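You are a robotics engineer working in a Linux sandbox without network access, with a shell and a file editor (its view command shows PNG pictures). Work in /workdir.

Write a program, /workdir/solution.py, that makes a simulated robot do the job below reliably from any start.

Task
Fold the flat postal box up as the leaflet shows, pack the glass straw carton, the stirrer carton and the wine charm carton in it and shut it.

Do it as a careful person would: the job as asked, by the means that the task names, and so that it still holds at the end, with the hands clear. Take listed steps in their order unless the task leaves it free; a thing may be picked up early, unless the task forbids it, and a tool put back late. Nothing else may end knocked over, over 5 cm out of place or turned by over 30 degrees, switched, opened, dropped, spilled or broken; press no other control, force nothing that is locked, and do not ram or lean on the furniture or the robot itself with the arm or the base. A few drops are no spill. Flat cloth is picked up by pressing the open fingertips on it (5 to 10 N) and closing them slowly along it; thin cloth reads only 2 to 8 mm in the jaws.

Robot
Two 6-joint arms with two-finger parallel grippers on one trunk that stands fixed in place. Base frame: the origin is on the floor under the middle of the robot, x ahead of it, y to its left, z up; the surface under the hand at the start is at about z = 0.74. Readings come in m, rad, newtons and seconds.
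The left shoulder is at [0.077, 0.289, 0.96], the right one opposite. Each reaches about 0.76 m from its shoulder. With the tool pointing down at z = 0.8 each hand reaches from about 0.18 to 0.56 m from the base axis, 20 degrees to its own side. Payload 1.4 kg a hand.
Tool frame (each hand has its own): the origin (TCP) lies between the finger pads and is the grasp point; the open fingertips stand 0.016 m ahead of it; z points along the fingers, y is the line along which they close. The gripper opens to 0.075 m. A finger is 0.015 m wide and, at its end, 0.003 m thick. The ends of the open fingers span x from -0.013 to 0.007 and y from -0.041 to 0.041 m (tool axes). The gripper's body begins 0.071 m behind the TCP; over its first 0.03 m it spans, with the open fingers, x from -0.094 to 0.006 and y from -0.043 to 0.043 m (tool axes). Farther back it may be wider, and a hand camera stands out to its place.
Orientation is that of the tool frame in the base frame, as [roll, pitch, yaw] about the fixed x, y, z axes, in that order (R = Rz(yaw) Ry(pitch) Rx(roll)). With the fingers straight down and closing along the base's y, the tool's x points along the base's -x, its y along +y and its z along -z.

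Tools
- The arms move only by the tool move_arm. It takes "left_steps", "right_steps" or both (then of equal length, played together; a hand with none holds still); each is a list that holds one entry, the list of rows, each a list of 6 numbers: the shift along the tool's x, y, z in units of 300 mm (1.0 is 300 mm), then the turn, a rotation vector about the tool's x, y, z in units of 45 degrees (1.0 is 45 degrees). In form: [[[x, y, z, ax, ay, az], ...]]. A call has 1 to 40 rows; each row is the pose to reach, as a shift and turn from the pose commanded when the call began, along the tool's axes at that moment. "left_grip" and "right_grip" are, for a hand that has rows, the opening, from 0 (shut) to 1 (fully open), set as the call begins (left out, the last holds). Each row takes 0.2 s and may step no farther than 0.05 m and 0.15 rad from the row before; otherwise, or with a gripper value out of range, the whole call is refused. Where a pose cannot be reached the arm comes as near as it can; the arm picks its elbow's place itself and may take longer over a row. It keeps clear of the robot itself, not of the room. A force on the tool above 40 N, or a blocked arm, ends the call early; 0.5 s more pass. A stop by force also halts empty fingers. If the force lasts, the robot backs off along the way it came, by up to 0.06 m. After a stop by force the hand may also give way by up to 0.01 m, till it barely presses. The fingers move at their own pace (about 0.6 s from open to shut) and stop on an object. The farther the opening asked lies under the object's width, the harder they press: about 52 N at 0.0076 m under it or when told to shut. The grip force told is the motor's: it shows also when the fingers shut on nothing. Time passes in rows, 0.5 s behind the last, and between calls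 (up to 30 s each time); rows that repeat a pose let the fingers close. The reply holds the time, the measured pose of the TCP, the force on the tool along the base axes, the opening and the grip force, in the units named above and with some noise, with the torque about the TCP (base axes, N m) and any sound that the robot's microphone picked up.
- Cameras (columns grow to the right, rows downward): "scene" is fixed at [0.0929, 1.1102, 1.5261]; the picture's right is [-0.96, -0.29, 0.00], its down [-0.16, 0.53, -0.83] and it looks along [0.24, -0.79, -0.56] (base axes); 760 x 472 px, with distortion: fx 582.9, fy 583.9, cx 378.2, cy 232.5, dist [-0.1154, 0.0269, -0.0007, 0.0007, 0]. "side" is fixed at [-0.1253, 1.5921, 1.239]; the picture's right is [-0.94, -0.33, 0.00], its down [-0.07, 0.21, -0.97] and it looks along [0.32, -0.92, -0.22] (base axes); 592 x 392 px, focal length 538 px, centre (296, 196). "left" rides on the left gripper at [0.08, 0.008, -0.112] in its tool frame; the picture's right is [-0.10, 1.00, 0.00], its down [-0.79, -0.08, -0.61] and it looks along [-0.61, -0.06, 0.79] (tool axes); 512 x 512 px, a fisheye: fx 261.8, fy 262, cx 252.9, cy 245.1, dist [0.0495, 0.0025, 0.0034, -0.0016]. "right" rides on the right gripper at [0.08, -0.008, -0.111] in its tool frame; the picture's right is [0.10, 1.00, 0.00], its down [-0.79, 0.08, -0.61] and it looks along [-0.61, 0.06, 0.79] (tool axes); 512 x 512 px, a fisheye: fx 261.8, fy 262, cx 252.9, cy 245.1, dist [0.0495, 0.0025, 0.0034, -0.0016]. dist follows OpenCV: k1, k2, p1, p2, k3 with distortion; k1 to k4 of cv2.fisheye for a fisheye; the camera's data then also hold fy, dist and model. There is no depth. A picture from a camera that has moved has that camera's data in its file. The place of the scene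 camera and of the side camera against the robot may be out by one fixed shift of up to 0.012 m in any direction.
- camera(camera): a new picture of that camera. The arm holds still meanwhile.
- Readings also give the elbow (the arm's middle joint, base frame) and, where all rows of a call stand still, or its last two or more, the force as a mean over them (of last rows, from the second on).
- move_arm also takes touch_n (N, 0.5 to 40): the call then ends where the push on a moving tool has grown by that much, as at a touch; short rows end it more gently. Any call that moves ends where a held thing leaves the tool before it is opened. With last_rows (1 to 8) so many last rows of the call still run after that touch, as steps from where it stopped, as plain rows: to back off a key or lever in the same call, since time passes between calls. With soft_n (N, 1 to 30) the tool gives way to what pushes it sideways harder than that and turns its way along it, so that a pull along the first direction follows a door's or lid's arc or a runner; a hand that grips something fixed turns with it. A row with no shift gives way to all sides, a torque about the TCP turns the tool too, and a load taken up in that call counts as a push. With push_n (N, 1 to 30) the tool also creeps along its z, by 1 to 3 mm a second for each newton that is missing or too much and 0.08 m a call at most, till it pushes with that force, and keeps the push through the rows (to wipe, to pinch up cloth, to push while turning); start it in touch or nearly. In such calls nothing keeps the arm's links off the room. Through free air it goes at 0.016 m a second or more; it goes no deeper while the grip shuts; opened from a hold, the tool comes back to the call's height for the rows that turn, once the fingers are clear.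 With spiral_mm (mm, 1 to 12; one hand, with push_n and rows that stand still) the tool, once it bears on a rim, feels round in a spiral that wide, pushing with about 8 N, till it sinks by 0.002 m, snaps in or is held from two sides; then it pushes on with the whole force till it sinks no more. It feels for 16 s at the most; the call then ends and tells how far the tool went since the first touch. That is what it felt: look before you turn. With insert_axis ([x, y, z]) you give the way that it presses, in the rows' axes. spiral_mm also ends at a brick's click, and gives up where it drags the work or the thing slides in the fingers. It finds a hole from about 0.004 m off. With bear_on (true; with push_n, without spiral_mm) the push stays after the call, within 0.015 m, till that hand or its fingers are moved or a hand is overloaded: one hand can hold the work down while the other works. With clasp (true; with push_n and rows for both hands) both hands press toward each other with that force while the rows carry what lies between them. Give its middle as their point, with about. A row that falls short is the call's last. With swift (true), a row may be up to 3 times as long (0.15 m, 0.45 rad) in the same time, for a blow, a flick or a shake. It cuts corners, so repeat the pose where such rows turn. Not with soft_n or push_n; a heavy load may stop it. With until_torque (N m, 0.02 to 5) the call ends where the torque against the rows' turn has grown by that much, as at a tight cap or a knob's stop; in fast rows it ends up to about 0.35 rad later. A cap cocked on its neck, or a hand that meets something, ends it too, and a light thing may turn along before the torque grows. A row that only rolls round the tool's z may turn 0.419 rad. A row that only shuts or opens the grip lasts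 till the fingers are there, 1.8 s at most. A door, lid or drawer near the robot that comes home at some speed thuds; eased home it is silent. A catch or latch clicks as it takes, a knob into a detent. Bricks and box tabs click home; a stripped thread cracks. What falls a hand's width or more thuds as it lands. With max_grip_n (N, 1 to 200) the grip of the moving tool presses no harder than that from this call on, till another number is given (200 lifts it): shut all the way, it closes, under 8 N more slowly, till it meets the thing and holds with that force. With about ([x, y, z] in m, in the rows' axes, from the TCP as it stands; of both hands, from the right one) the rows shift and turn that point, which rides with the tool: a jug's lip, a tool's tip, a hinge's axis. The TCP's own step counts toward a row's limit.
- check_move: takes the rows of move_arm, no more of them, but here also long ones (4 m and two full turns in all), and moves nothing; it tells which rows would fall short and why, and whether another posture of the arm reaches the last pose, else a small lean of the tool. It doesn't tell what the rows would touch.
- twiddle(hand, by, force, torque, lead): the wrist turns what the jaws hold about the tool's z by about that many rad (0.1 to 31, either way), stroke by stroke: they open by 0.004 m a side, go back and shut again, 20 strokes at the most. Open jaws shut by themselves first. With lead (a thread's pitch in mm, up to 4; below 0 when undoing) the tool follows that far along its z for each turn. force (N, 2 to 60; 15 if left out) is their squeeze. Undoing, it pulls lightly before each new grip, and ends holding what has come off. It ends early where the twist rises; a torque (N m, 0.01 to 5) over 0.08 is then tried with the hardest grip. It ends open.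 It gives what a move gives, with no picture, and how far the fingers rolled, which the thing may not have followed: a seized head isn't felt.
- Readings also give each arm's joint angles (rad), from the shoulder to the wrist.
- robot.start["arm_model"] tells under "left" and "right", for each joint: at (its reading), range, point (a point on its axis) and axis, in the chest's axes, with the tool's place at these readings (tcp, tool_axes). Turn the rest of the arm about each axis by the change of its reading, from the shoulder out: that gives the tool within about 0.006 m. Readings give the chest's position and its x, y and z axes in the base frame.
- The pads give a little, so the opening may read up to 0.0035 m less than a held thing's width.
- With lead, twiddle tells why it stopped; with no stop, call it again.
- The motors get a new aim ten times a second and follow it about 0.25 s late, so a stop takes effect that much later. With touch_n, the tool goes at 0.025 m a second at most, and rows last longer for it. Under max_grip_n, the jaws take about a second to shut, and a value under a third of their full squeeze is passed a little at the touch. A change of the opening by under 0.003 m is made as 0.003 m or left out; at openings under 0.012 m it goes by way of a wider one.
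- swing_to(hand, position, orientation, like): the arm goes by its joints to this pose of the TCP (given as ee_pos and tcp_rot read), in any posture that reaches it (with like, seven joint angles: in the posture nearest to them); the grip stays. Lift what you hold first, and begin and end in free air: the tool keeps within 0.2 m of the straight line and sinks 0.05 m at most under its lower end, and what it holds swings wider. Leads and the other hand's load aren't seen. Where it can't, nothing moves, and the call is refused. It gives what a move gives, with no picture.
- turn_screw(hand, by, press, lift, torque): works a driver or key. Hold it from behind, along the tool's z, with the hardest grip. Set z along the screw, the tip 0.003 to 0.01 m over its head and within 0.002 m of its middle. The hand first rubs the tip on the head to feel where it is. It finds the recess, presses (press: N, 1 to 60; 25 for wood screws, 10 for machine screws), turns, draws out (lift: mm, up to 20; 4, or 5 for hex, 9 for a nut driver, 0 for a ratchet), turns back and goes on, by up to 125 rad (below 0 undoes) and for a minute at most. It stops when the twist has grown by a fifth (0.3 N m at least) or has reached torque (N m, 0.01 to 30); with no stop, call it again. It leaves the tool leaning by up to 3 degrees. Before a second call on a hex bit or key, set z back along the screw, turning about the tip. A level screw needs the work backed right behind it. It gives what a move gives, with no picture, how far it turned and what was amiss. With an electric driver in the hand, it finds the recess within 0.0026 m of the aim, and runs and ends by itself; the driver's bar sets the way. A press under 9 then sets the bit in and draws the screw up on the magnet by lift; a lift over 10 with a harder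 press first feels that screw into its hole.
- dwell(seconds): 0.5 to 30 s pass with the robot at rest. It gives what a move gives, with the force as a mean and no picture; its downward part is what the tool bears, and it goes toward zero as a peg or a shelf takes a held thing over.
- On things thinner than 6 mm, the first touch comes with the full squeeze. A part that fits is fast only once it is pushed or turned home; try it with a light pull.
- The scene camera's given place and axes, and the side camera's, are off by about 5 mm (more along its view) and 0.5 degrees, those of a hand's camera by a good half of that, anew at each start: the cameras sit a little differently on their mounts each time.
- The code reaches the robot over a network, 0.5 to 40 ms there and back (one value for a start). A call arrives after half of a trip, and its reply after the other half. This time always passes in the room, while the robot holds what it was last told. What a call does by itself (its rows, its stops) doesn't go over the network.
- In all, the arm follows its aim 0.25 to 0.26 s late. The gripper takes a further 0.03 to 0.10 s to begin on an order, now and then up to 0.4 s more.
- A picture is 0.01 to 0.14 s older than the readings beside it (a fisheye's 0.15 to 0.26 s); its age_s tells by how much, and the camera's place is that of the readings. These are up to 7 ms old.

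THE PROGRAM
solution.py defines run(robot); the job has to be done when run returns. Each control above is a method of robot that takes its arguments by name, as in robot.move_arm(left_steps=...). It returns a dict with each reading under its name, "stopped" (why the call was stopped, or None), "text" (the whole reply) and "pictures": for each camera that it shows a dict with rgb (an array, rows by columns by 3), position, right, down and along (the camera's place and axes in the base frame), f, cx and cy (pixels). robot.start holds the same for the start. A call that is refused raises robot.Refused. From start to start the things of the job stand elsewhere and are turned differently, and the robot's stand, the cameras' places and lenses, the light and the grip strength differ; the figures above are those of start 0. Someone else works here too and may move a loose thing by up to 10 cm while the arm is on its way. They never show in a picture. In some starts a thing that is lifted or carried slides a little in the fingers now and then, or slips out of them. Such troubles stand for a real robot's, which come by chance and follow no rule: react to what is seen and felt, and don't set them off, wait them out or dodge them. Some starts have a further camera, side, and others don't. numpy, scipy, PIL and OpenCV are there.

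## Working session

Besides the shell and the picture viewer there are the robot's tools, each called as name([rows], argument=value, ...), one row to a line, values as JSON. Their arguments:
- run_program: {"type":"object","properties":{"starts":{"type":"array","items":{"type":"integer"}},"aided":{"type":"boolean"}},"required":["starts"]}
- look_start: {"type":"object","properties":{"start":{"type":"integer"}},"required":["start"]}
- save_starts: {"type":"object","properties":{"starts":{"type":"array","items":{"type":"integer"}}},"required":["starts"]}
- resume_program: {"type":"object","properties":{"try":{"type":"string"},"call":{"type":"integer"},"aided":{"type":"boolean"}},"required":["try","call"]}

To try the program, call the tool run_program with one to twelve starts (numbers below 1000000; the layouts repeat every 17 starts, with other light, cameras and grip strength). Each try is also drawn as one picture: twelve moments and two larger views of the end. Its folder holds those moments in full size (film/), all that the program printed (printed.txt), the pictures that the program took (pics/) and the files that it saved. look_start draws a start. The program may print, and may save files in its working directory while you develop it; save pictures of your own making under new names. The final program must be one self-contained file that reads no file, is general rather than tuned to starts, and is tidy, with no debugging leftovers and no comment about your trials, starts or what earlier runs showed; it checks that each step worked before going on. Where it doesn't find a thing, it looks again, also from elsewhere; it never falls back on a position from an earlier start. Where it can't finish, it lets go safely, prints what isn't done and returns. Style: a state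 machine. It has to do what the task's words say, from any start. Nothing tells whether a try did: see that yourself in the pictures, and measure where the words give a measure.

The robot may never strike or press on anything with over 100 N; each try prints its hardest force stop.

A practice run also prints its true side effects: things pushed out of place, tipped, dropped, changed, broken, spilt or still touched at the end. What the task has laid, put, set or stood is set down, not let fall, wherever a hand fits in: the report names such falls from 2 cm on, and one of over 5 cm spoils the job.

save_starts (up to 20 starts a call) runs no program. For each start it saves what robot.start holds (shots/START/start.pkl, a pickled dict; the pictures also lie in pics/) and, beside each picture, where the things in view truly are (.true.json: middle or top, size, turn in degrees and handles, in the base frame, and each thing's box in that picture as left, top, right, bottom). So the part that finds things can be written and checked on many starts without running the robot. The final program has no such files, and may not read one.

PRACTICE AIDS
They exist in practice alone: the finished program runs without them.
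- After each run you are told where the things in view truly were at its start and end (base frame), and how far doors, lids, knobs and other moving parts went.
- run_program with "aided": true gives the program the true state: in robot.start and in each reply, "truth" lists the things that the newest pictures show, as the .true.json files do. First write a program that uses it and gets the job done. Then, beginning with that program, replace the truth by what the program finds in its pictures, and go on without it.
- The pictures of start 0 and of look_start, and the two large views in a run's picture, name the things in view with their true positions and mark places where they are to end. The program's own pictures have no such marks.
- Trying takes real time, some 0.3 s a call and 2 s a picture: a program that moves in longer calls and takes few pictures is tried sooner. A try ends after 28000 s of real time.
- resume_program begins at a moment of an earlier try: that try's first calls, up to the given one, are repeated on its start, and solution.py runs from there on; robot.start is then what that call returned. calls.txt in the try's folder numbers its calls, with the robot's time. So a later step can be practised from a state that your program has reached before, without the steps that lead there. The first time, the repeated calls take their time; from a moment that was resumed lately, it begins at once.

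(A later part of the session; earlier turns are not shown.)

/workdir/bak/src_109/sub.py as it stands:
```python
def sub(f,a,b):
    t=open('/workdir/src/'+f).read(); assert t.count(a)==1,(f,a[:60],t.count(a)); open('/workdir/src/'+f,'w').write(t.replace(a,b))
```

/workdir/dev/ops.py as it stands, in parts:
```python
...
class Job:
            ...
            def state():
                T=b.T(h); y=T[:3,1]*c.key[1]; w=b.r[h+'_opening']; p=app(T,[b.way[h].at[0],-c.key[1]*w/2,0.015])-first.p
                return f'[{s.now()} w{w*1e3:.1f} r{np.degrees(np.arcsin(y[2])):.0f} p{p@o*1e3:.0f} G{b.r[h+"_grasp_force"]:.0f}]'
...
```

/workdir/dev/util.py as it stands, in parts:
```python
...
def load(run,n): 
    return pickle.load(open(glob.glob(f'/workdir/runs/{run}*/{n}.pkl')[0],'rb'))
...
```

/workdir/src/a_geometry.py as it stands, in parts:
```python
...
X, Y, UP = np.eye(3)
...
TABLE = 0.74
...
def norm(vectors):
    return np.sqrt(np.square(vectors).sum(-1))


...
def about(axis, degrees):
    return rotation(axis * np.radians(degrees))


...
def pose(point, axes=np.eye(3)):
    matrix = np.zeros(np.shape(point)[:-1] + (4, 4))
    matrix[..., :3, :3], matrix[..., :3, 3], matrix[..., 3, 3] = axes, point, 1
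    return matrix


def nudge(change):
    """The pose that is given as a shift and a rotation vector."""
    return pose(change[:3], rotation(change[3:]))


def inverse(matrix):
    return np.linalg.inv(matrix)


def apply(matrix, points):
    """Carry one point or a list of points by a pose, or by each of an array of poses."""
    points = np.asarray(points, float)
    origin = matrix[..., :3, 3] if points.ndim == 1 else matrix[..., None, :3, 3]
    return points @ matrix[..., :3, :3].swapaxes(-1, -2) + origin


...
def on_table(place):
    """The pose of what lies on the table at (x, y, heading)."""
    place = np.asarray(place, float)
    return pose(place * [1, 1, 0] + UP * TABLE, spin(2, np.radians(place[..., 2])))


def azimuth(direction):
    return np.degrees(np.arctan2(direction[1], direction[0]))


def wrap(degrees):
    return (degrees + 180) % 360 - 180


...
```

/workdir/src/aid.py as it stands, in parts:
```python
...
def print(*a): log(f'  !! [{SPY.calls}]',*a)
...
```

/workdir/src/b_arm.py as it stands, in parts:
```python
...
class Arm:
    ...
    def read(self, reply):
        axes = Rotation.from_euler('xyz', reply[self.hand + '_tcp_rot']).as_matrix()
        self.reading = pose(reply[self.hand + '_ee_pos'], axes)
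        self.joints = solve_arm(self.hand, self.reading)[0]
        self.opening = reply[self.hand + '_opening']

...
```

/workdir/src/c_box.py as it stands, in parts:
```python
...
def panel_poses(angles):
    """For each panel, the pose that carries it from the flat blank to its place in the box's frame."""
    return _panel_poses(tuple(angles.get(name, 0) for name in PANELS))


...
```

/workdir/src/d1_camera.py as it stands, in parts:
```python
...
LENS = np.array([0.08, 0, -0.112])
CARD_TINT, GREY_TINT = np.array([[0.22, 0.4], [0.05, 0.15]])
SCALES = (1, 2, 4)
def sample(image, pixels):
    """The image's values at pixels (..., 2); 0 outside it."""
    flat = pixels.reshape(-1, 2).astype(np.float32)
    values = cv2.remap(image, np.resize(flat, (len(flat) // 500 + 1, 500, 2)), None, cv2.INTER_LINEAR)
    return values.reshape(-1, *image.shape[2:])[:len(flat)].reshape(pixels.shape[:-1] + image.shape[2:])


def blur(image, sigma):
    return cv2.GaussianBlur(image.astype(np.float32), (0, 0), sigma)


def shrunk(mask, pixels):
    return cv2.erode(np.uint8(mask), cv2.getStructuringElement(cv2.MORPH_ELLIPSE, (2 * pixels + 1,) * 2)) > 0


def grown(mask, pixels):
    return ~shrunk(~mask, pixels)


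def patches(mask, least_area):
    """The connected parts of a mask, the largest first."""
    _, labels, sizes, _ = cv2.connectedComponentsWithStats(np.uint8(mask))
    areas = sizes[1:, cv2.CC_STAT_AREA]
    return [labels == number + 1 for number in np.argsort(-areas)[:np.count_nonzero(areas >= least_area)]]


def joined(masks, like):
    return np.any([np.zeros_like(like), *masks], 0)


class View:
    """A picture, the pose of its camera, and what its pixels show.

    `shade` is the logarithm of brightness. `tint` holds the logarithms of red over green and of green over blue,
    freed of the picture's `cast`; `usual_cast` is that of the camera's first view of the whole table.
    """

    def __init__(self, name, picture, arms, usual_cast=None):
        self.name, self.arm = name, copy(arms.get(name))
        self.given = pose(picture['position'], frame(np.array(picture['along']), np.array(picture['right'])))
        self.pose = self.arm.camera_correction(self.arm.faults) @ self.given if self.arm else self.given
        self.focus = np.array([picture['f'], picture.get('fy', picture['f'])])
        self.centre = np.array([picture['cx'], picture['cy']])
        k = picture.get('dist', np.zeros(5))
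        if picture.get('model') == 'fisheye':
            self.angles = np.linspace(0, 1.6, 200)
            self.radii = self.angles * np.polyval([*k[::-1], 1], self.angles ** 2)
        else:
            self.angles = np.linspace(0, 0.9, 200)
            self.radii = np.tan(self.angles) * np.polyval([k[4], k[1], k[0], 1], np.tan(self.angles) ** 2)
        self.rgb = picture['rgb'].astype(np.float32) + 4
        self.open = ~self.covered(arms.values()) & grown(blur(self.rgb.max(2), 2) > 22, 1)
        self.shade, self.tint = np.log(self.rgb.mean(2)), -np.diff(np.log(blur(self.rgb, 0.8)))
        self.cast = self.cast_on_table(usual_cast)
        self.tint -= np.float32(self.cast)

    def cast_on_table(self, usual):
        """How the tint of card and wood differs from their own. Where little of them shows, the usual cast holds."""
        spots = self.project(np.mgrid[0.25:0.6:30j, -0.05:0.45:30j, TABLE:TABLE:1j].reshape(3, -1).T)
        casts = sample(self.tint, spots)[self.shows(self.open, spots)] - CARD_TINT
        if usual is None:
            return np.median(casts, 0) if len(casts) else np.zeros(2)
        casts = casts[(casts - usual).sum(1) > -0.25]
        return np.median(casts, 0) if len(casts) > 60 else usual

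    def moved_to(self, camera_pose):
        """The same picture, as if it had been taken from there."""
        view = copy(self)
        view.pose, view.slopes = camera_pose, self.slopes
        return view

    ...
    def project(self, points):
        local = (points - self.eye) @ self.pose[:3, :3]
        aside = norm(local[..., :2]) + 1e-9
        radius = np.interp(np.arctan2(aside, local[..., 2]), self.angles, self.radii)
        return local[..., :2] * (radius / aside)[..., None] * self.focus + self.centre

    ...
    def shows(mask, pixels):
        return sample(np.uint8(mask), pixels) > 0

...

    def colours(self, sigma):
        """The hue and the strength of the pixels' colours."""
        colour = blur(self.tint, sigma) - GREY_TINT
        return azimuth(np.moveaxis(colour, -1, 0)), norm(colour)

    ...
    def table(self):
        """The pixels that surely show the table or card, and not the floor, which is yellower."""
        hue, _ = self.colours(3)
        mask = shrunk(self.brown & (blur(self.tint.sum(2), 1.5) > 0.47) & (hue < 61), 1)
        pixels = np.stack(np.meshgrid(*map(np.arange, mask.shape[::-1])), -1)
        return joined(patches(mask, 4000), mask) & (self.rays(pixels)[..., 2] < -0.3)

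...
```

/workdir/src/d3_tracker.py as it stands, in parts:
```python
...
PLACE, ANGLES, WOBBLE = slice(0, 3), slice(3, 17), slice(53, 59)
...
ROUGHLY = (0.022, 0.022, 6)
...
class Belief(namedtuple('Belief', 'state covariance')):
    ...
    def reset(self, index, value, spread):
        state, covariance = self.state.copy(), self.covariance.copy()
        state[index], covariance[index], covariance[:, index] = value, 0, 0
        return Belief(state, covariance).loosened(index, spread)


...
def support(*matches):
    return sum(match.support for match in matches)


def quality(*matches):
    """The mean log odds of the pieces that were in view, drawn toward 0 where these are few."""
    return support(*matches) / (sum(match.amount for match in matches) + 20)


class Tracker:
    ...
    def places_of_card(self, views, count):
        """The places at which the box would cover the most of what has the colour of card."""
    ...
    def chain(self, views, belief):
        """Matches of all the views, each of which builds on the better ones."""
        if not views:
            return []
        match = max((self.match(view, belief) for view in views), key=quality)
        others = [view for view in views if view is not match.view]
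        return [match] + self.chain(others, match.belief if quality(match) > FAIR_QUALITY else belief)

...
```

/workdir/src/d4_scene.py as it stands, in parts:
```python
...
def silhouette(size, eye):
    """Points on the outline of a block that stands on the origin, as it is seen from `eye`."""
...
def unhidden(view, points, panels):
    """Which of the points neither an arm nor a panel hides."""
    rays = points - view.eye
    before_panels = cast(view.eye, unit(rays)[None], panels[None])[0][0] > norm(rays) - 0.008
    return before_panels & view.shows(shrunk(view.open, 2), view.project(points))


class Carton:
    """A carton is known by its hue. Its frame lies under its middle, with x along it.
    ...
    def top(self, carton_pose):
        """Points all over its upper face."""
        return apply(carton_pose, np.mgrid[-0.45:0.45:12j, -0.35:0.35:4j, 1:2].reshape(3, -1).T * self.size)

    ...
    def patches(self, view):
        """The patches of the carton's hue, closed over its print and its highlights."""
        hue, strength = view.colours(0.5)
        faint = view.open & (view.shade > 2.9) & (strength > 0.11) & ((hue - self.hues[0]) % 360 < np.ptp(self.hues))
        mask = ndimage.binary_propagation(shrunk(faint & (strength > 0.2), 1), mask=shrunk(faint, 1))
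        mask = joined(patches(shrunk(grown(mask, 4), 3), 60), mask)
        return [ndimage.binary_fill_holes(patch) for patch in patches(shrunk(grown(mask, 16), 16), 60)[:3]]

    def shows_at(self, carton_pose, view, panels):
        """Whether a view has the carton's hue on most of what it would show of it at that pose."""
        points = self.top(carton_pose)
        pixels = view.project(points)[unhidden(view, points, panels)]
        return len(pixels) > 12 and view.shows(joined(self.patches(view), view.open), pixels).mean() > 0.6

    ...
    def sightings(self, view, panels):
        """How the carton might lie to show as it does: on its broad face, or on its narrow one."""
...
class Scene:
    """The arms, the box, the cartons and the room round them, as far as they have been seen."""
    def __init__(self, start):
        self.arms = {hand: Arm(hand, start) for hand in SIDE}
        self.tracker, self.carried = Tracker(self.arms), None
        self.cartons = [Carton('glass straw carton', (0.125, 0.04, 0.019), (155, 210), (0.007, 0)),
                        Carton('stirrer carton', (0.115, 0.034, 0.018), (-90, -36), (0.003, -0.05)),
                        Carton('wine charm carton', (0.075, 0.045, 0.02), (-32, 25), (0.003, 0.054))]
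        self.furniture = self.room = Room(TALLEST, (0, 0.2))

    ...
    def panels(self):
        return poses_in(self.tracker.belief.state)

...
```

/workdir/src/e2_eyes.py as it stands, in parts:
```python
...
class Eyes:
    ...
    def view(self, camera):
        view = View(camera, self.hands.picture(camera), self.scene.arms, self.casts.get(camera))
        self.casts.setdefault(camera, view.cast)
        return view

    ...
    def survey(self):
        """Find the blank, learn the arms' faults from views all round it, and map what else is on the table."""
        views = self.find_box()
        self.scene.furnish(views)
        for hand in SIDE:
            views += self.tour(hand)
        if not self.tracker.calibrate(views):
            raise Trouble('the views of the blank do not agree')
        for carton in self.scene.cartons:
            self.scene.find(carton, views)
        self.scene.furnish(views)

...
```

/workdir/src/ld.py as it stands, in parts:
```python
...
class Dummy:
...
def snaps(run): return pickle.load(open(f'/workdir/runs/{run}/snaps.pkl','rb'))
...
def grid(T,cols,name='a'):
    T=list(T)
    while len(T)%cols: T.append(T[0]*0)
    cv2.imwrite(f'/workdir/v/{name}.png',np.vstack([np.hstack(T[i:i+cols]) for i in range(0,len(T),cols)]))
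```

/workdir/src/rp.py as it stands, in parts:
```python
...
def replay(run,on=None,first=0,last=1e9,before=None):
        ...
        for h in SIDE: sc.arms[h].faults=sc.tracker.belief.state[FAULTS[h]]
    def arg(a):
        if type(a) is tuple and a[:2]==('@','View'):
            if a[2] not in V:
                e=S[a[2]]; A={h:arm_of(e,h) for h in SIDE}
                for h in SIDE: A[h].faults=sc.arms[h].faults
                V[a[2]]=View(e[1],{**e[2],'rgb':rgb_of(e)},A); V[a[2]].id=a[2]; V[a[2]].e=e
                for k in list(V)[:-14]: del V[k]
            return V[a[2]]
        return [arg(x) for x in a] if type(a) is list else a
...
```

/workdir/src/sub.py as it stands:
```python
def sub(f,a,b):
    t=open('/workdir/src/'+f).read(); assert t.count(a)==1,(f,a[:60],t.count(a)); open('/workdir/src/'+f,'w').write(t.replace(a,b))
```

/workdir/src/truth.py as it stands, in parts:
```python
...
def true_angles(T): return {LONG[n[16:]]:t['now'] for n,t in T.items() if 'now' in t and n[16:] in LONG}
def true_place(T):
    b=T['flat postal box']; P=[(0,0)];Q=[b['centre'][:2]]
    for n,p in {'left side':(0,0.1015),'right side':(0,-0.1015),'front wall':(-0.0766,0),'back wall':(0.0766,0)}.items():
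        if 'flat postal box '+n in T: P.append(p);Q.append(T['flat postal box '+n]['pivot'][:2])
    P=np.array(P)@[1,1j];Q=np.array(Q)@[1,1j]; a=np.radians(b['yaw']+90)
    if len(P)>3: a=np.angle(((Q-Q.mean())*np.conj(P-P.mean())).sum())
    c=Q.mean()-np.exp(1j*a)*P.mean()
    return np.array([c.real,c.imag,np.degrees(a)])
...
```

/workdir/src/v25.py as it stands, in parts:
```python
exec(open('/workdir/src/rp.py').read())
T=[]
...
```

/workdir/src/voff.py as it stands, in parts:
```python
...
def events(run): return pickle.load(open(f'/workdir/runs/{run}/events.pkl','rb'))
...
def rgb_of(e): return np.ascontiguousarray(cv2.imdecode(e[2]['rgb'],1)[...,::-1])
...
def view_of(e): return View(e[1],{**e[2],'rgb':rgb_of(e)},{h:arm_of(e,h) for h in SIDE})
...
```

```bash
cd /workdir/src; python3 - <<'E'
from sub import sub
sub('d1_camera.py',"""    freed of the picture's `cast`; `usual_cast` is that of the camera's first view of the whole table.
""","""    freed of the camera's colour `cast`. Where that is not known yet, it is taken from the card and wood in view.
""")
sub('d1_camera.py',"def __init__(self, name, picture, arms, usual_cast=None):","def __init__(self, name, picture, arms, cast=None):")
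sub('d1_camera.py',"""        self.cast = self.cast_on_table(usual_cast)
""","""        self.cast = self.cast_on_table() if cast is None else cast
""")
t=open('d1_camera.py').read(); a=t.index('    def cast_on_table'); b=t.index('    def moved_to')
t=t[:a]+'''    def cast_on_table(self):
        spots = self.project(np.mgrid[0.25:0.6:30j, -0.05:0.45:30j, TABLE:TABLE:1j].reshape(3, -1).T)
        casts = sample(self.tint, spots)[self.shows(self.open, spots)] - CARD_TINT
        return np.median(casts, 0) if len(casts) else np.zeros(2)

'''+t[b:]
open('d1_camera.py','w').write(t)
E
cat > v29.py <<'E'
__name__='x'; exec(open('/workdir/src/v26.py').read())
# collect views in which cartons show, with their true poses -> /tmp/cv.pkl
def all_views(run):
    casts={}
    for e in pickle.load(open(f'/workdir/runs/{run}/events.pkl','rb')):
        if e[0]!='see': continue
        yield e
D=[]
for run in sorted(glob.glob('/workdir/runs/1*')):
    run=run.split('/')[-1]
    try: E=list(all_views(run)); S=snaps(run)
    except Exception: continue
    if not E or E[0][3]['call']>9 or 'usual' not in E[0][3] and int(run[:3])<107: continue
    packing=min([c for c,k in S.items() if k['state']=='pack'],default=9999); casts={}
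    for e in E:
        c=e[3]['call']
        if 42<c<packing: continue
        arms={}
        for h,d in e[3]['arms'].items(): a=object.__new__(Arm); vars(a).update(d); arms[h]=a
        p=dict(e[2]); p['rgb']=cv2.imdecode(p['rgb'],1)[...,::-1]
        if e[1] not in casts: casts[e[1]]=View(e[1],p,arms).cast
        D.append((run,e,casts[e[1]]))
pickle.dump(D,open('/tmp/cv.pkl','wb')); print(len(D),Counter(d[0] for d in D))
E
python3 v29.py
```

```text
517 Counter({'107_start12': 65, '110_start32': 64, '110_start31': 46, '110_start24': 45, '109_start20': 30, '110_start19': 30, '107_start6': 29, '109_start29': 28, '107_start4': 27, '109_start22': 26, '110_start33': 26, '109_start1': 25, '110_start34': 24, '107_start3': 13, '108_start11': 13, '108_start5': 13, '110_start27': 13})
```

```bash
cd /workdir/src; cat > cv.py <<'E'
exec(open('/workdir/src/ld.py').read())
D=pickle.load(open('/tmp/cv.pkl','rb')); CARTONS=Scene(Dummy(0).start).cartons
def view_at(i):
    run,e,cast=D[i]; arms={}
    for h,d in e[3]['arms'].items(): a=object.__new__(Arm); vars(a).update(d); arms[h]=a
    p=dict(e[2]); p['rgb']=cv2.imdecode(p['rgb'],1)[...,::-1]; v=View(e[1],p,arms,cast); v.info=e[3]; v.run=run; v.bgr=np.ascontiguousarray(p['rgb'][...,::-1])
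    T=e[3]['seen']; v.panels=on_table(true_place(T))@panel_poses(true_angles(T)) if 'flat postal box' in T else None
    return v
def true_pose(v,c):
    t=v.info['seen'].get(c.name)
    return t and 'yaw' in t and pose(np.array(t['centre'])-UP*c.size[2]/2,about(UP,t['yaw']))
E
cat > v30.py <<'E'
exec(open('/workdir/src/cv.py').read())
im=np.full((900,900,3),255,np.uint8); P=defaultdict(list)
def xy(t): return np.int32(np.c_[450+t[:,0]*400,450-t[:,1]*400])
for i in range(len(D)):
    if D[i][1][3]['call']<42 or D[i][1][1]=='scene' or D[i][1][3]['carried']: continue
    v=view_at(i)
    for c in CARTONS:
        T=true_pose(v,c)
        if T is None or T is False or norm(v.eye-T[:3,3])>0.3: continue
        pts=apply(T,np.mgrid[-0.35:0.35:10j,-0.2:0.2:3j,1:2].reshape(3,-1).T*c.size); ok=unhidden(v,pts,v.panels)
        if ok.sum()>15: P[c.name].append(sample(blur(v.tint,1),v.project(pts))[ok])
    t=v.info['seen'].get('white order tray')
    if t and norm(v.eye-t['centre'])<0.3:
        G=apply(pose(np.array(t['centre']),about(UP,t['yaw'])),np.mgrid[-0.42:0.42:20j,-0.42:0.42:20j,0:1].reshape(3,-1).T*t['size']); px=v.project(G); ok=unhidden(v,G,v.panels)
        for c in CARTONS:
            T=true_pose(v,c)
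            if T is None or T is False: continue
            m=np.zeros(v.open.shape,np.uint8); q=v.project(apply(T,np.array(list(product((-.5,.5),(-.5,.5),(0,1))))*c.size)); cv2.fillConvexPoly(m,cv2.convexHull(np.int32(q)),1); ok&=~v.shows(grown(m>0,14),px)
        P['tray'].append(sample(blur(v.tint,1),px)[ok])
for (n,L),col in zip(sorted(P.items()),[(160,160,0),(160,0,100),(90,90,90),(120,100,255)]):
    for q in xy(np.vstack(L)): cv2.circle(im,tuple(q),1,col,-1)
for k in np.arange(-1,1.01,0.1): cv2.line(im,(int(450+k*400),0),(int(450+k*400),900),(0,0,0) if abs(k)<.01 else (220,220,220)); cv2.line(im,(0,int(450+k*400)),(900,int(450+k*400)),(0,0,0) if abs(k)<.01 else (220,220,220))
cv2.imwrite('/workdir/v/a.png',im)
E
python3 v30.py
```

```text
(no output)
```

View /workdir/v/a.png

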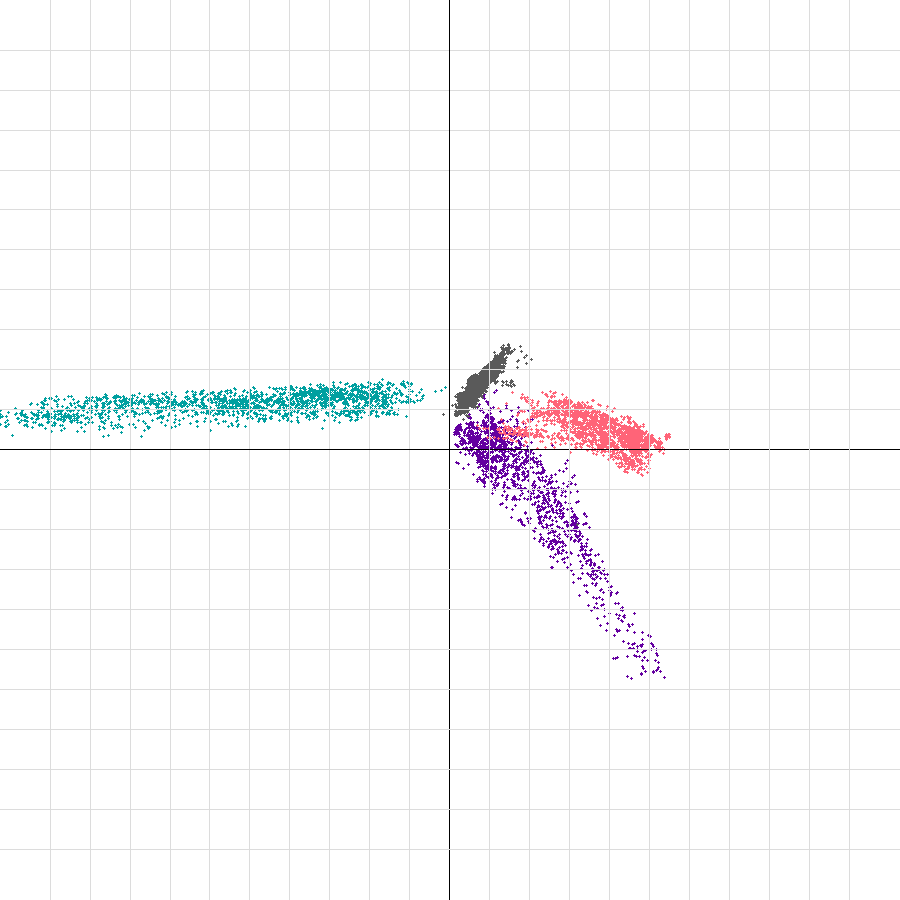

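```bash
cd /workdir/src; cat > v31.py <<'E'
exec(open('/workdir/src/cv.py').read())
G=np.array([0.03,0.08]); HU={'g':(155,205),'s':(-80,-27),'w':(-24,22)}
def make(lo,wide,seed):
    def f(self,view):
        colour=blur(view.tint,0.7)-G; hue,strength=azimuth(np.moveaxis(colour,-1,0)),norm(colour); a,b=HU[self.name[0]]
        aside=np.abs(wrap(hue-(a+b)/2))-(b-a)/2
        faint=view.open&(view.shade>2.9)&(strength>lo)&(np.radians(aside)*strength<wide)&(hue%360>90) if self.name[0]=='g' else view.open&(view.shade>2.9)&(strength>lo)&(np.radians(aside)*strength<wide)&(hue<22)
        mask = ndimage.binary_propagation(shrunk(faint & (strength > seed)&(aside<0), 1), mask=shrunk(faint, 1))
        mask = joined(patches(shrunk(grown(mask, 4), 3), 60), mask)
        return [ndimage.binary_fill_holes(patch) for patch in patches(shrunk(grown(mask, 16), 16), 60)[:3]]
    return f
M={'old':Carton.patches}
for a in sys.argv[2:]: M[a]=make(*map(float,a.split(',')))
R=defaultdict(Counter); part=int(sys.argv[1]); BAD=defaultdict(list)
for i in range(part,len(D),2):
    if D[i][1][3]['carried']: continue
    v=view_at(i)
    if v.panels is None: continue
    for c in CARTONS:
        T=true_pose(v,c)
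        if T is None or T is False: continue
        if c.name not in v.info['truth']: vis=0
        else: vis=unhidden(v,c.top(T),v.panels).mean()
        kind='hid' if vis<0.9 else 'scene' if v.name=='scene' else 'near' if norm(v.eye-T[:3,3])<0.26 else 'far'
        for m,f in M.items():
            Carton.patches=f; c.pose=None; S=list(c.sightings(v,v.panels)); b=max(S,key=lambda s:s.merit,default=None)
            e=norm((b.pose-T)[:2,3]) if b else 1
            r='none' if not b or b.merit<0.35 else 'WRONG' if e>0.03+0.04*norm(v.eye-T[:3,3]) or b.size[1]!=c.size[1] else 'weak' if b.merit<0.45 else 'ok'
            R[m,kind][r]+=1
            if r=='WRONG' or kind=='near' and r!='ok': BAD[m].append((i,c.name[0],r[0]))
for k in sorted(R,key=lambda k:k[::-1]): print(k,sorted(R[k].items()))
for m in BAD: print(m,BAD[m])
E
time (python3 v31.py 0 0.07,0.03,0.2 0.09,0.03,0.2 > /tmp/a.txt & python3 v31.py 1 0.07,0.03,0.2 0.09,0.03,0.2 > /tmp/b.txt; wait); cat /tmp/a.txt /tmp/b.txt
```

```text
('0.07,0.03,0.2', 'far') [('WRONG', 18), ('none', 20), ('ok', 149), ('weak', 3)]
('0.09,0.03,0.2', 'far') [('WRONG', 21), ('none', 22), ('ok', 143), ('weak', 4)]
('old', 'far') [('WRONG', 26), ('none', 13), ('ok', 146), ('weak', 5)]
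('0.07,0.03,0.2', 'hid') [('WRONG', 2), ('none', 423), ('ok', 48), ('weak', 18)]
('0.09,0.03,0.2', 'hid') [('WRONG', 2), ('none', 423), ('ok', 48), ('weak', 18)]
('old', 'hid') [('WRONG', 3), ('none', 415), ('ok', 51), ('weak', 22)]
('0.07,0.03,0.2', 'near') [('WRONG', 2), ('none', 4), ('ok', 37), ('weak', 1)]
('0.09,0.03,0.2', 'near') [('WRONG', 2), ('none', 4), ('ok', 35), ('weak', 3)]
('old', 'near') [('WRONG', 1), ('none', 4), ('ok', 35), ('weak', 4)]
('0.07,0.03,0.2', 'scene') [('ok', 7)]
('0.09,0.03,0.2', 'scene') [('ok', 7)]
('old', 'scene') [('ok', 7)]
old [(14, 'g', 'W'), (22, 's', 'W'), (26, 's', 'W'), (28, 's', 'W'), (34, 's', 'W'), (36, 's', 'W'), (40, 's', 'W'), (42, 's', 'W'), (46, 's', 'W'), (50, 's', 'W'), (52, 's', 'W'), (64, 's', 'W'), (66, 'w', 'W'), (102, 'g', 'n'), (212, 's', 'W'), (236, 's', 'n'), (266, 'g', 'n'), (304, 'w', 'W'), (322, 's', 'W'), (376, 's', 'W'), (380, 's', 'W'), (382, 's', 'W'), (386, 's', 'W'), (388, 's', 'W'), (392, 's', 'W'), (394, 's', 'W'), (398, 's', 'W'), (404, 's', 'W'), (424, 'w', 'W'), (428, 'w', 'W'), (434, 'w', 'W'), (446, 'w', 'w'), (452, 'w', 'w'), (458, 'w', 'w'), (460, 's', 'n'), (468, 'w', 'W'), (488, 's', 'w'), (494, 'w', 'W')]
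0.07,0.03,0.2 [(14, 'g', 'W'), (28, 's', 'W'), (34, 's', 'W'), (38, 's', 'W'), (46, 's', 'W'), (50, 's', 'W'), (52, 's', 'W'), (102, 'g', 'n'), (182, 'g', 'W'), (212, 's', 'W'), (230, 'g', 'W'), (236, 's', 'n'), (266, 'g', 'n'), (322, 's', 'W'), (376, 's', 'W'), (380, 's', 'W'), (382, 's', 'W'), (386, 's', 'W'), (388, 's', 'W'), (392, 's', 'W'), (394, 's', 'W'), (398, 's', 'W'), (404, 's', 'W'), (404, 'w', 'W'), (428, 'w', 'W'), (460, 's', 'n'), (488, 's', 'w')]
0.09,0.03,0.2 [(14, 'g', 'W'), (28, 's', 'W'), (34, 's', 'W'), (36, 's', 'W'), (42, 's', 'W'), (46, 's', 'W'), (48, 's', 'W'), (52, 's', 'W'), (54, 's', 'W'), (60, 's', 'W'), (102, 'g', 'n'), (182, 'g', 'W'), (212, 's', 'W'), (230, 'g', 'W'), (236, 's', 'n'), (262, 'g', 'w'), (266, 'g', 'n'), (322, 's', 'W'), (376, 's', 'W'), (380, 's', 'W'), (382, 's', 'W'), (386, 's', 'W'), (388, 's', 'W'), (392, 's', 'W'), (394, 's', 'W'), (398, 's', 'W'), (404, 's', 'W'), (404, 'w', 'W'), (428, 'w', 'W'), (460, 's', 'n'), (464, 'g', 'w'), (488, 's', 'w')]
('0.07,0.03,0.2', 'far') [('none', 8), ('ok', 137), ('weak', 11)]
('0.09,0.03,0.2', 'far') [('none', 9), ('ok', 138), ('weak', 9)]
('old', 'far') [('WRONG', 3), ('none', 7), ('ok', 139), ('weak', 7)]
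('0.07,0.03,0.2', 'hid') [('none', 430), ('ok', 44), ('weak', 16)]
('0.09,0.03,0.2', 'hid') [('WRONG', 1), ('none', 429), ('ok', 44), ('weak', 16)]
('old', 'hid') [('WRONG', 2), ('none', 427), ('ok', 45), ('weak', 16)]
('0.07,0.03,0.2', 'near') [('WRONG', 8), ('none', 7), ('ok', 56), ('weak', 5)]
('0.09,0.03,0.2', 'near') [('WRONG', 8), ('none', 8), ('ok', 56), ('weak', 4)]
('old', 'near') [('WRONG', 8), ('none', 8), ('ok', 57), ('weak', 3)]
('0.07,0.03,0.2', 'scene') [('none', 3), ('ok', 17), ('weak', 2)]
('0.09,0.03,0.2', 'scene') [('none', 3), ('ok', 17), ('weak', 2)]
('old', 'scene') [('none', 1), ('ok', 16), ('weak', 5)]
0.07,0.03,0.2 [(19, 'g', 'w'), (119, 'g', 'W'), (127, 's', 'w'), (179, 'g', 'n'), (179, 's', 'n'), (199, 'g', 'W'), (229, 'g', 'W'), (255, 'g', 'W'), (259, 'g', 'w'), (283, 's', 'w'), (313, 'g', 'W'), (341, 'g', 'n'), (371, 'g', 'W'), (417, 'g', 'W'), (419, 's', 'n'), (425, 's', 'n'), (431, 's', 'w'), (437, 's', 'n'), (453, 's', 'n'), (481, 'g', 'W')]
0.09,0.03,0.2 [(19, 'g', 'w'), (119, 'g', 'W'), (127, 's', 'w'), (159, 'w', 'W'), (179, 'g', 'n'), (179, 's', 'n'), (199, 'g', 'W'), (229, 'g', 'W'), (255, 'g', 'W'), (259, 'g', 'w'), (283, 's', 'w'), (313, 'g', 'W'), (341, 'g', 'n'), (371, 'g', 'W'), (417, 'g', 'W'), (419, 's', 'n'), (425, 's', 'n'), (431, 's', 'n'), (437, 's', 'n'), (453, 's', 'n'), (481, 'g', 'W')]
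old [(79, 'w', 'W'), (119, 'g', 'W'), (127, 's', 'w'), (179, 'g', 'n'), (179, 's', 'n'), (199, 'g', 'W'), (227, 'w', 'W'), (229, 'g', 'W'), (255, 'g', 'W'), (259, 'g', 'w'), (313, 'g', 'W'), (315, 'w', 'w'), (341, 'g', 'n'), (345, 's', 'W'), (371, 'g', 'W'), (417, 'g', 'W'), (419, 's', 'n'), (425, 's', 'n'), (431, 's', 'n'), (437, 's', 'n'), (443, 'w', 'W'), (449, 'w', 'W'), (453, 's', 'n'), (481, 'g', 'W')]
real	1m21.410s
user	2m37.609s
sys	0m0.966s
```

```bash
cd /workdir/src; cat > v32.py <<'E'
t=open('/workdir/src/v31.py').read(); exec(t[:t.index("M={'old'")])
if sys.argv[1]!='cur': Carton.patches=make(*map(float,sys.argv[1].split(',')))
O=[]
for a in sys.argv[2:]:
    i,n=int(a[:-1]),a[-1]; v=view_at(i); c=[c for c in CARTONS if c.name[0]==n][0]; T=true_pose(v,c); im=v.bgr.copy()
    for p in c.patches(v): cv2.drawContours(im,cv2.findContours(np.uint8(p),0,1)[0],-1,(0,255,0))
    S=list(c.sightings(v,v.panels)); b=max(S,key=lambda s:s.merit,default=None)
    for q in v.project(apply(T,silhouette(c.size,apply(inverse(T),v.eye)))): cv2.circle(im,tuple(np.int32(q)),1,(255,255,0))
    if b:
        for q in v.project(apply(b.pose,silhouette(b.size,apply(inverse(b.pose),v.eye)))): cv2.circle(im,tuple(np.int32(q)),1,(0,0,255))
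    cv2.putText(im,f'{a} {v.run} {v.info["call"]} '+('%.2f'%b.merit if b else ''),(5,500),0,0.6,(255,255,255)); O.append(cv2.resize(im,(480,480),interpolation=cv2.INTER_AREA))
grid(O,4)
E
python3 v32.py 0.07,0.03,0.2 119g 199g 179g 341g 419s 460s 102g 236s 28s 376s 404w 428w
```

```text
(no output)
```

View /workdir/v/a.png

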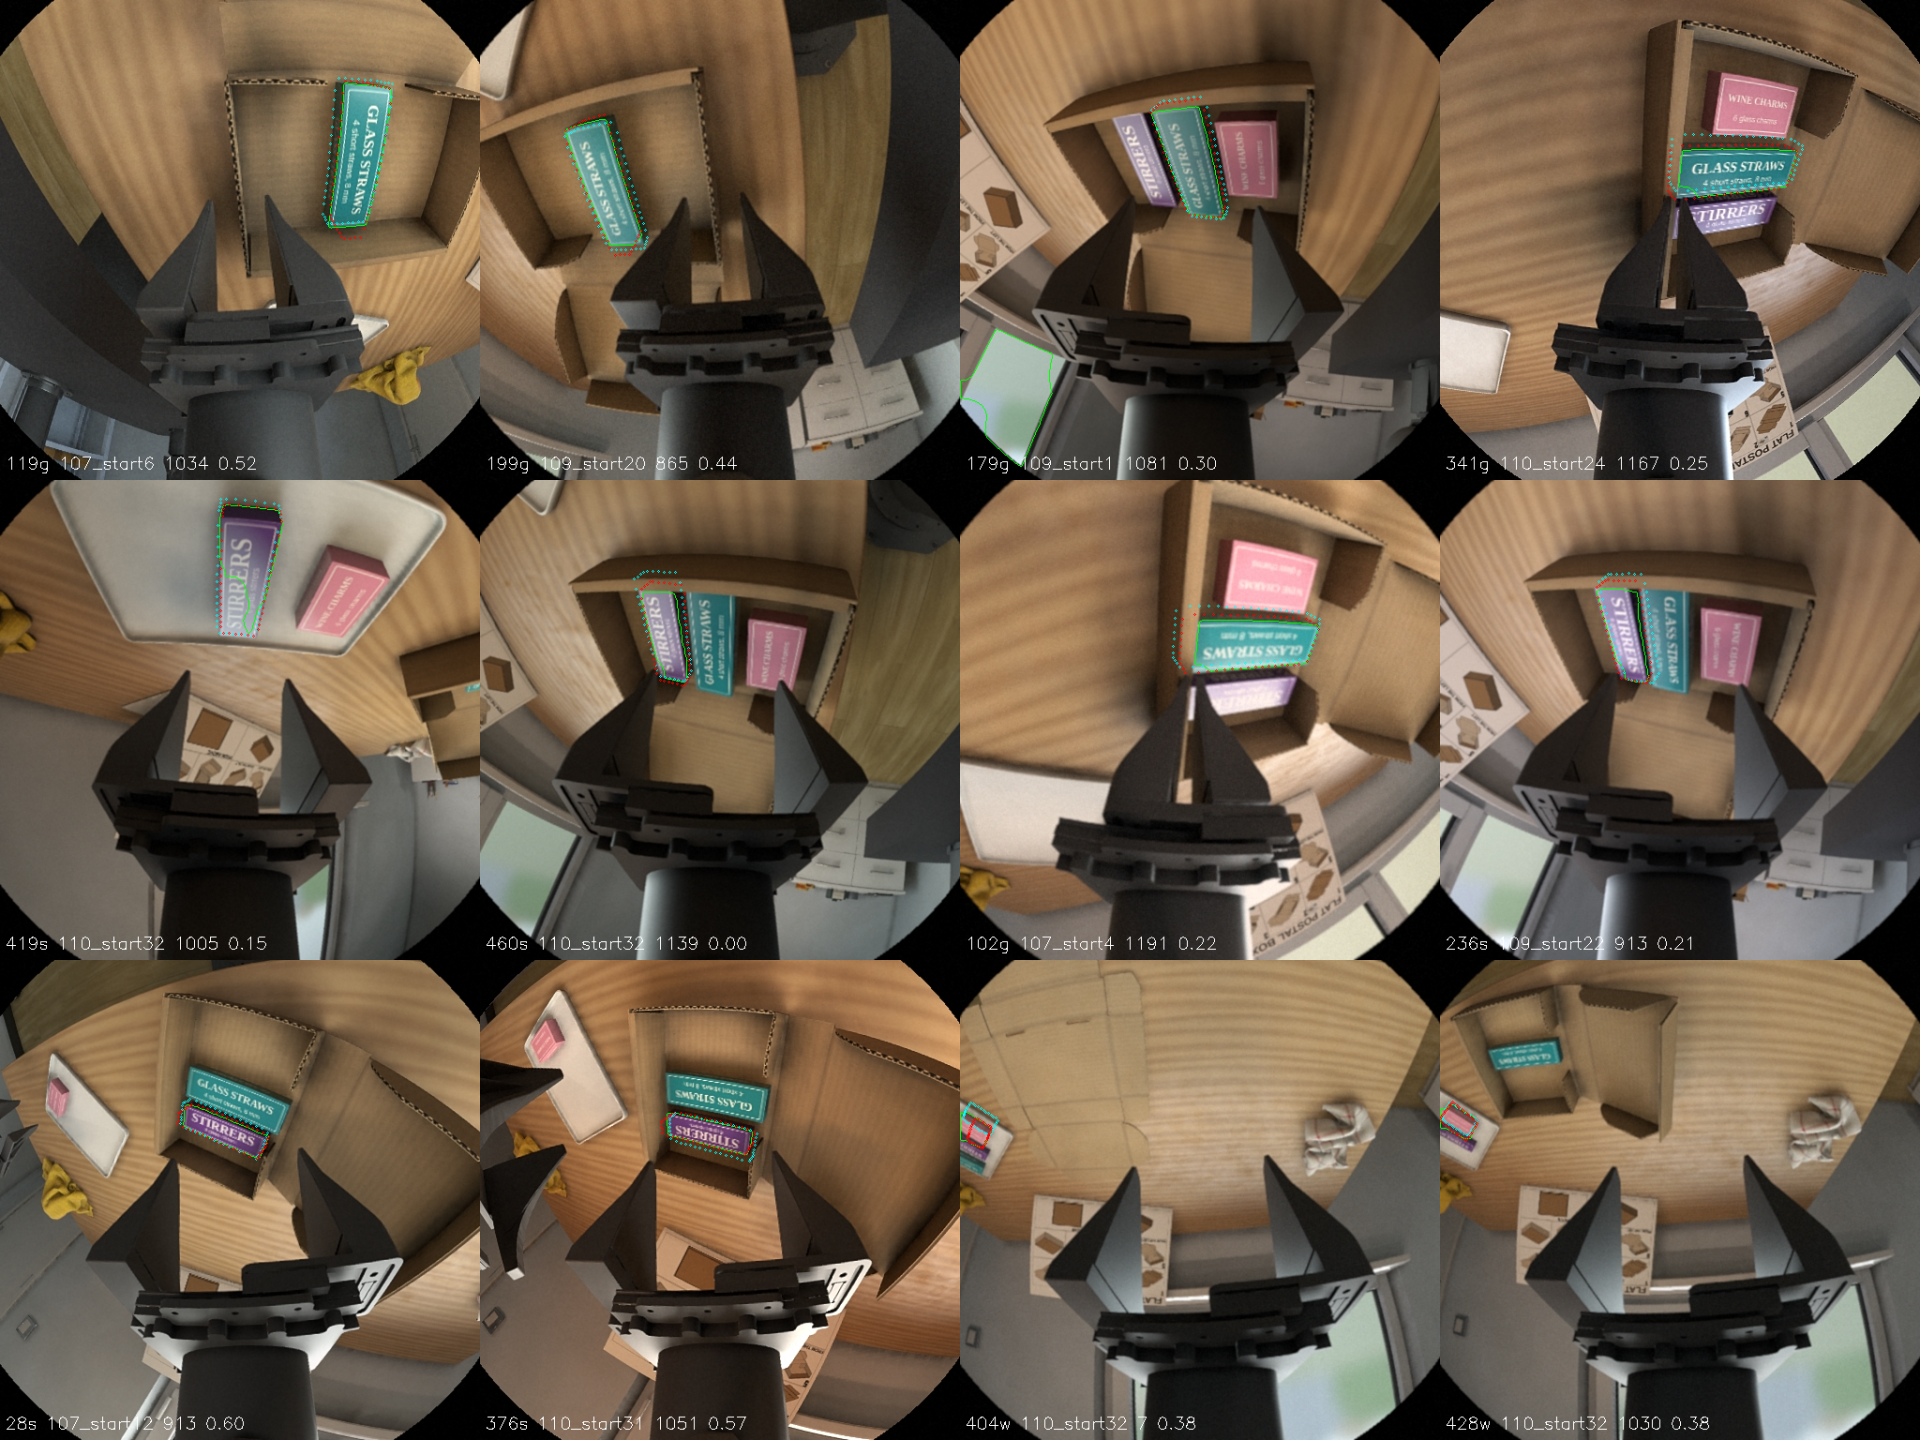

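```bash
cd /workdir/src; cat > v31.py <<'E'
exec(open('/workdir/src/cv.py').read())
G=np.array([0.03,0.08])
def make(lo,wide,seed,slo=-80,gy=0.08,sig=0.7):
    HU={'g':(155,205),'s':(slo,-27),'w':(-24,22)}
    def f(self,view):
        colour=blur(view.tint,sig)-[0.03,gy]; hue,strength=azimuth(np.moveaxis(colour,-1,0)),norm(colour); a,b=HU[self.name[0]]
        aside=np.abs(wrap(hue-(a+b)/2))-(b-a)/2
        faint=view.open&(view.shade>2.9)&(strength>lo)&(np.radians(aside)*strength<wide)&(np.abs(hue-55)>33)
        mask = ndimage.binary_propagation(shrunk(faint & (strength > seed)&(aside<0), 1), mask=shrunk(faint, 1))
        mask = joined(patches(shrunk(grown(mask, 4), 3), 60), mask)
        return [ndimage.binary_fill_holes(patch) for patch in patches(shrunk(grown(mask, 16), 16), 60)[:3]]
    return f
M={'old':Carton.patches}
for a in sys.argv[2:]: M[a]=make(*map(float,a.split(',')))
R=defaultdict(Counter); part=int(sys.argv[1]); BAD=defaultdict(list)
for i in range(part,len(D),2):
    if D[i][1][3]['carried']: continue
    v=view_at(i)
    if v.panels is None: continue
    for c in CARTONS:
        T=true_pose(v,c)
        if T is None or T is False: continue
        if c.name not in v.info['truth']: vis=0
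        else: vis=unhidden(v,c.top(T),v.panels).mean()
        inbox=norm((T-v.panels[0])[:2,3])<0.1
        kind='box' if inbox else 'hid' if vis<0.9 else 'scene' if v.name=='scene' else 'near' if norm(v.eye-T[:3,3])<0.26 else 'far'
        for m,f in M.items():
            Carton.patches=f; c.pose=None
            if inbox:
                if vis>0.5 and v.arm: r='ok' if c.shows_at(T,v,v.panels) else 'none'; R[m,kind][r]+=1; r=='ok' or BAD[m].append(f'{i}{c.name[0]}-box')
                continue
            if kind=='near': c.pose=T@nudge([0.004,0.004,0,0,0,0.03])
            S=list(c.sightings(v,v.panels)); b=max(S,key=lambda s:s.merit,default=None)
            e=norm((b.pose-T)[:2,3]) if b else 1
            r='none' if not b or b.merit<0.35 else 'WRONG' if e>0.02+0.06*norm(v.eye-T[:3,3]) or b.size[1]!=c.size[1] else 'weak' if b.merit<0.45 else 'ok'
            R[m,kind][r]+=1
            if r=='WRONG' or kind=='near' and r!='ok': BAD[m].append(f'{i}{c.name[0]}-{kind[0]}{r[0]}')
pickle.dump((dict(R),dict(BAD)),open(f'/tmp/r{part}.pkl','wb'))
E
cat > v31.sh <<'E'
python3 v31.py 0 "$@" & python3 v31.py 1 "$@"; wait
python3 - <<'P'
import pickle
(a,A),(b,B)=[pickle.load(open(f'/tmp/r{k}.pkl','rb')) for k in (0,1)]
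for k in sorted(a,key=lambda k:k[::-1]): print(k,sorted((a[k]+b[k]).items()))
for m in A: print(m,*A[m],*B.get(m,[]))
P
E
time sh v31.sh 0.07,0.03,0.2,-100 0.06,0.02,0.2,-110,0.09 0.08,0.03,0.2,-105,0.11,1
```

```text
('0.06,0.02,0.2,-110,0.09', 'box') [('none', 1), ('ok', 328)]
('0.07,0.03,0.2,-100', 'box') [('none', 3), ('ok', 326)]
('0.08,0.03,0.2,-105,0.11,1', 'box') [('none', 1), ('ok', 328)]
('old', 'box') [('none', 2), ('ok', 327)]
('0.06,0.02,0.2,-110,0.09', 'far') [('WRONG', 3), ('none', 15), ('ok', 138), ('weak', 7)]
('0.07,0.03,0.2,-100', 'far') [('WRONG', 3), ('none', 19), ('ok', 134), ('weak', 7)]
('0.08,0.03,0.2,-105,0.11,1', 'far') [('WRONG', 7), ('none', 13), ('ok', 135), ('weak', 8)]
('old', 'far') [('WRONG', 8), ('none', 10), ('ok', 136), ('weak', 9)]
('0.06,0.02,0.2,-110,0.09', 'hid') [('WRONG', 2), ('none', 614), ('ok', 33), ('weak', 31)]
('0.07,0.03,0.2,-100', 'hid') [('WRONG', 1), ('none', 615), ('ok', 35), ('weak', 29)]
('0.08,0.03,0.2,-105,0.11,1', 'hid') [('WRONG', 3), ('none', 607), ('ok', 37), ('weak', 33)]
('old', 'hid') [('WRONG', 4), ('none', 606), ('ok', 38), ('weak', 32)]
('0.06,0.02,0.2,-110,0.09', 'near') [('ok', 63)]
('0.07,0.03,0.2,-100', 'near') [('none', 2), ('ok', 59), ('weak', 2)]
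('0.08,0.03,0.2,-105,0.11,1', 'near') [('ok', 63)]
('old', 'near') [('none', 4), ('ok', 55), ('weak', 4)]
('0.06,0.02,0.2,-110,0.09', 'scene') [('none', 2), ('ok', 18), ('weak', 1)]
('0.07,0.03,0.2,-100', 'scene') [('none', 2), ('ok', 18), ('weak', 1)]
('0.08,0.03,0.2,-105,0.11,1', 'scene') [('none', 4), ('ok', 17)]
('old', 'scene') [('none', 1), ('ok', 19), ('weak', 1)]
0.08,0.03,0.2,-105,0.11,1 66w-fW 430w-fW 468g-fW 468s-fW 97s-box 149s-fW 159w-hW 227w-hW 345w-fW 457w-fW 501s-hW
old 102s-box 404s-hW 424w-fW 428w-fW 434w-fW 446w-nw 452w-nw 458w-nw 468w-fW 494w-hW 79w-fW 97s-box 149s-fW 227w-hW 315w-nw 345s-hW 419s-nn 425s-nn 431s-nn 437s-nn 443w-fW 449w-fW
0.07,0.03,0.2,-100 102s-box 404s-hW 428w-fW 97s-box 149s-fW 227s-fW 399s-box 419s-nn 425s-nn 431s-nw 437s-nw
0.06,0.02,0.2,-110,0.09 102s-box 404s-hW 436w-fW 149s-fW 227w-hW 345w-fW
real	1m27.393s
user	2m51.060s
sys	0m0.844s
```

```bash
cd /workdir/src; python3 - <<'E'
from sub import sub
sub('d1_camera.py',"""CARD_TINT, GREY_TINT = np.array([[0.22, 0.4], [0.05, 0.15]])""","""CARD_TINT, GREY_TINT, GLARE_TINT = np.array([[0.22, 0.4], [0.05, 0.15], [0.03, 0.09]])""")
sub('d1_camera.py','''    def colours(self, sigma):
        """The hue and the strength of the pixels' colours."""
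        colour = blur(self.tint, sigma) - GREY_TINT''','''    def colours(self, sigma, neutral=GREY_TINT):
        """The hue and the strength of the pixels' colours."""
        colour = blur(self.tint, sigma) - neutral''')
sub('d4_scene.py','''        """The patches of the carton's hue, closed over its print and its highlights."""
        hue, strength = view.colours(0.5)
        faint = view.open & (view.shade > 2.9) & (strength > 0.11) & ((hue - self.hues[0]) % 360 < np.ptp(self.hues))
        mask = ndimage.binary_propagation(shrunk(faint & (strength > 0.2), 1), mask=shrunk(faint, 1))
''','''        """The patches of the carton's hue, closed over its print and over the parts that glare has washed out."""
        hue, strength = view.colours(0.7, GLARE_TINT)
        aside = np.radians(np.abs(wrap(hue - np.mean(self.hues))) - np.ptp(self.hues) / 2) * strength
        faint = view.open & (view.shade > 2.9) & (strength > 0.06) & (aside < 0.02) & (np.abs(hue - 55) > 33)
        mask = ndimage.binary_propagation(shrunk(faint & (strength > 0.2) & (aside < 0), 1), mask=shrunk(faint, 1))
''')
sub('d4_scene.py',"(155, 210)","(155, 205)"); sub('d4_scene.py',"(-90, -36)","(-110, -27)"); sub('d4_scene.py',"(-32, 25)","(-24, 22)")
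sub('rp.py',"V[a[2]]=View(e[1],{**e[2],'rgb':rgb_of(e)},A);","V[a[2]]=View(e[1],{**e[2],'rgb':rgb_of(e)},A,cast_of(e[1]));")
sub('rp.py',"    def arg(a):","""    @lru_cache(3)
    def cast_of(n): return view_of([e for e in S if e[1]==n][0]).cast
    def arg(a):""")
E
cat > v33.py <<'E'
exec(open('/workdir/src/rp.py').read())
def before(kind,a,sc,cur):
    if kind not in('search','calibrate'): return
    t=sc.tracker; P=true_place(cur[3]['seen']); print(kind,'true',P)
    if kind=='search':
        for p in list(t.places_of_card(a[0],14))+[P,P+[0,0,180]]:
            ch=t.chain(a[0],t.belief.reset(PLACE,p,ROUGHLY)); print(p,'->',ch[0].belief.state[:3],'%.0f'%support(*ch),[m.view.name[0]+'%.2f/%.0f'%(quality(m),m.amount) for m in ch])
        grid([cv2.resize(np.hstack([tinted2(v),cv2.cvtColor(np.uint8(v.cardness*127+128),8)]),(1024,512)) for v in a[0]],1)
    else:
        for p in P,P+[0,0,180]:
            ch=t.chain(a[0],t.belief.reset(PLACE,p,ROUGHLY)); print(p,'%.0f'%support(*ch),[m.view.name[0]+'%.2f/%.0f'%(quality(m),m.amount) for m in ch])
def tinted2(v): return cv2.imdecode(v.e[2]['rgb'],1)
replay(sys.argv[1],before=before,last=41)
E
python3 v33.py 110_start24
```

```text
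search true [ 0.462  0.085 25.838]
[   0.48    0.08 -150.  ] -> [   0.476    0.085 -152.14 ] 295 ['l0.82/159', 'r0.67/170', 's0.29/51']
[ 0.34  0.04 20.  ] -> [ 0.336  0.023 27.103] 17 ['l0.09/123', 's0.02/32', 'r0.02/161']
[   0.5    0.1 -160. ] -> [   0.48     0.086 -152.198] 296 ['l0.82/159', 'r0.67/170', 's0.30/51']
[   0.48    0.08 -170.  ] -> [   0.471    0.082 -153.559] 295 ['l0.82/159', 'r0.67/170', 's0.30/51']
[   0.54    0.12 -150.  ] -> [   0.496    0.092 -150.397] 296 ['l0.82/159', 'r0.68/170', 's0.30/51']
[   0.5     0.12 -140.  ] -> [   0.483    0.088 -153.614] 297 ['s0.31/51', 'l0.82/159', 'r0.67/170']
[ 0.4   0.04 40.  ] -> [ 0.409  0.048 31.665] 118 ['l0.38/169', 'r0.26/189', 's-0.11/54']
[   0.46    0.2  -100.  ] -> [  0.397   0.157 -96.586] -178 ['s-0.19/64', 'r-0.36/157', 'l-0.48/186']
[  0.38   0.2  -70.  ] -> [  0.358   0.211 -63.9  ] -9 ['r0.19/121', 'l-0.05/186', 's-0.30/68']
[ 0.36  0.   40.  ] -> [ 0.337  0.003 33.863] 24 ['l0.28/124', 'r-0.05/149', 's-0.16/27']
[  0.42   0.1  110.  ] -> [  0.401   0.104 114.967] 173 ['r0.52/158', 'l0.49/191', 's-0.38/40']
[ 0.44  0.08 60.  ] -> [ 0.437  0.064 47.48 ] -190 ['l-0.39/155', 'r-0.43/159', 's-0.55/60']
[   0.48    0.22 -110.  ] -> [   0.472    0.201 -108.639] -245 ['r-0.37/165', 's-0.53/98', 'l-0.56/187']
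[ 0.38  0.06 20.  ] -> [ 0.397  0.047 29.781] 122 ['l0.38/169', 'r0.25/189', 's-0.04/53']
[ 0.462  0.085 25.838] -> [ 0.47   0.084 27.341] 494 ['l1.07/183', 's0.90/78', 'r0.88/195']
[  0.462   0.085 205.838] -> [  0.47    0.084 207.246] 294 ['l0.82/159', 'r0.67/170', 's0.29/51']
calibrate true [ 0.462  0.085 25.838]
[ 0.462  0.085 25.838] 2546 ['l1.22/204', 'l1.19/142', 'r1.18/182', 'l1.18/162', 'l1.16/197', 'r1.09/214', 'l1.07/183', 'r0.96/174', 'l0.95/124', 's0.90/78', 'r0.88/195', 'r0.88/164', 'r0.83/152']
[  0.462   0.085 205.838] 1484 ['l0.83/145', 'l0.81/159', 'l0.78/175', 'l0.79/161', 'r0.77/159', 'l0.76/177', 'r0.70/173', 'r0.65/170', 'r0.63/190', 'r0.55/136', 'r0.45/145', 'l0.30/136', 's0.30/51']
```

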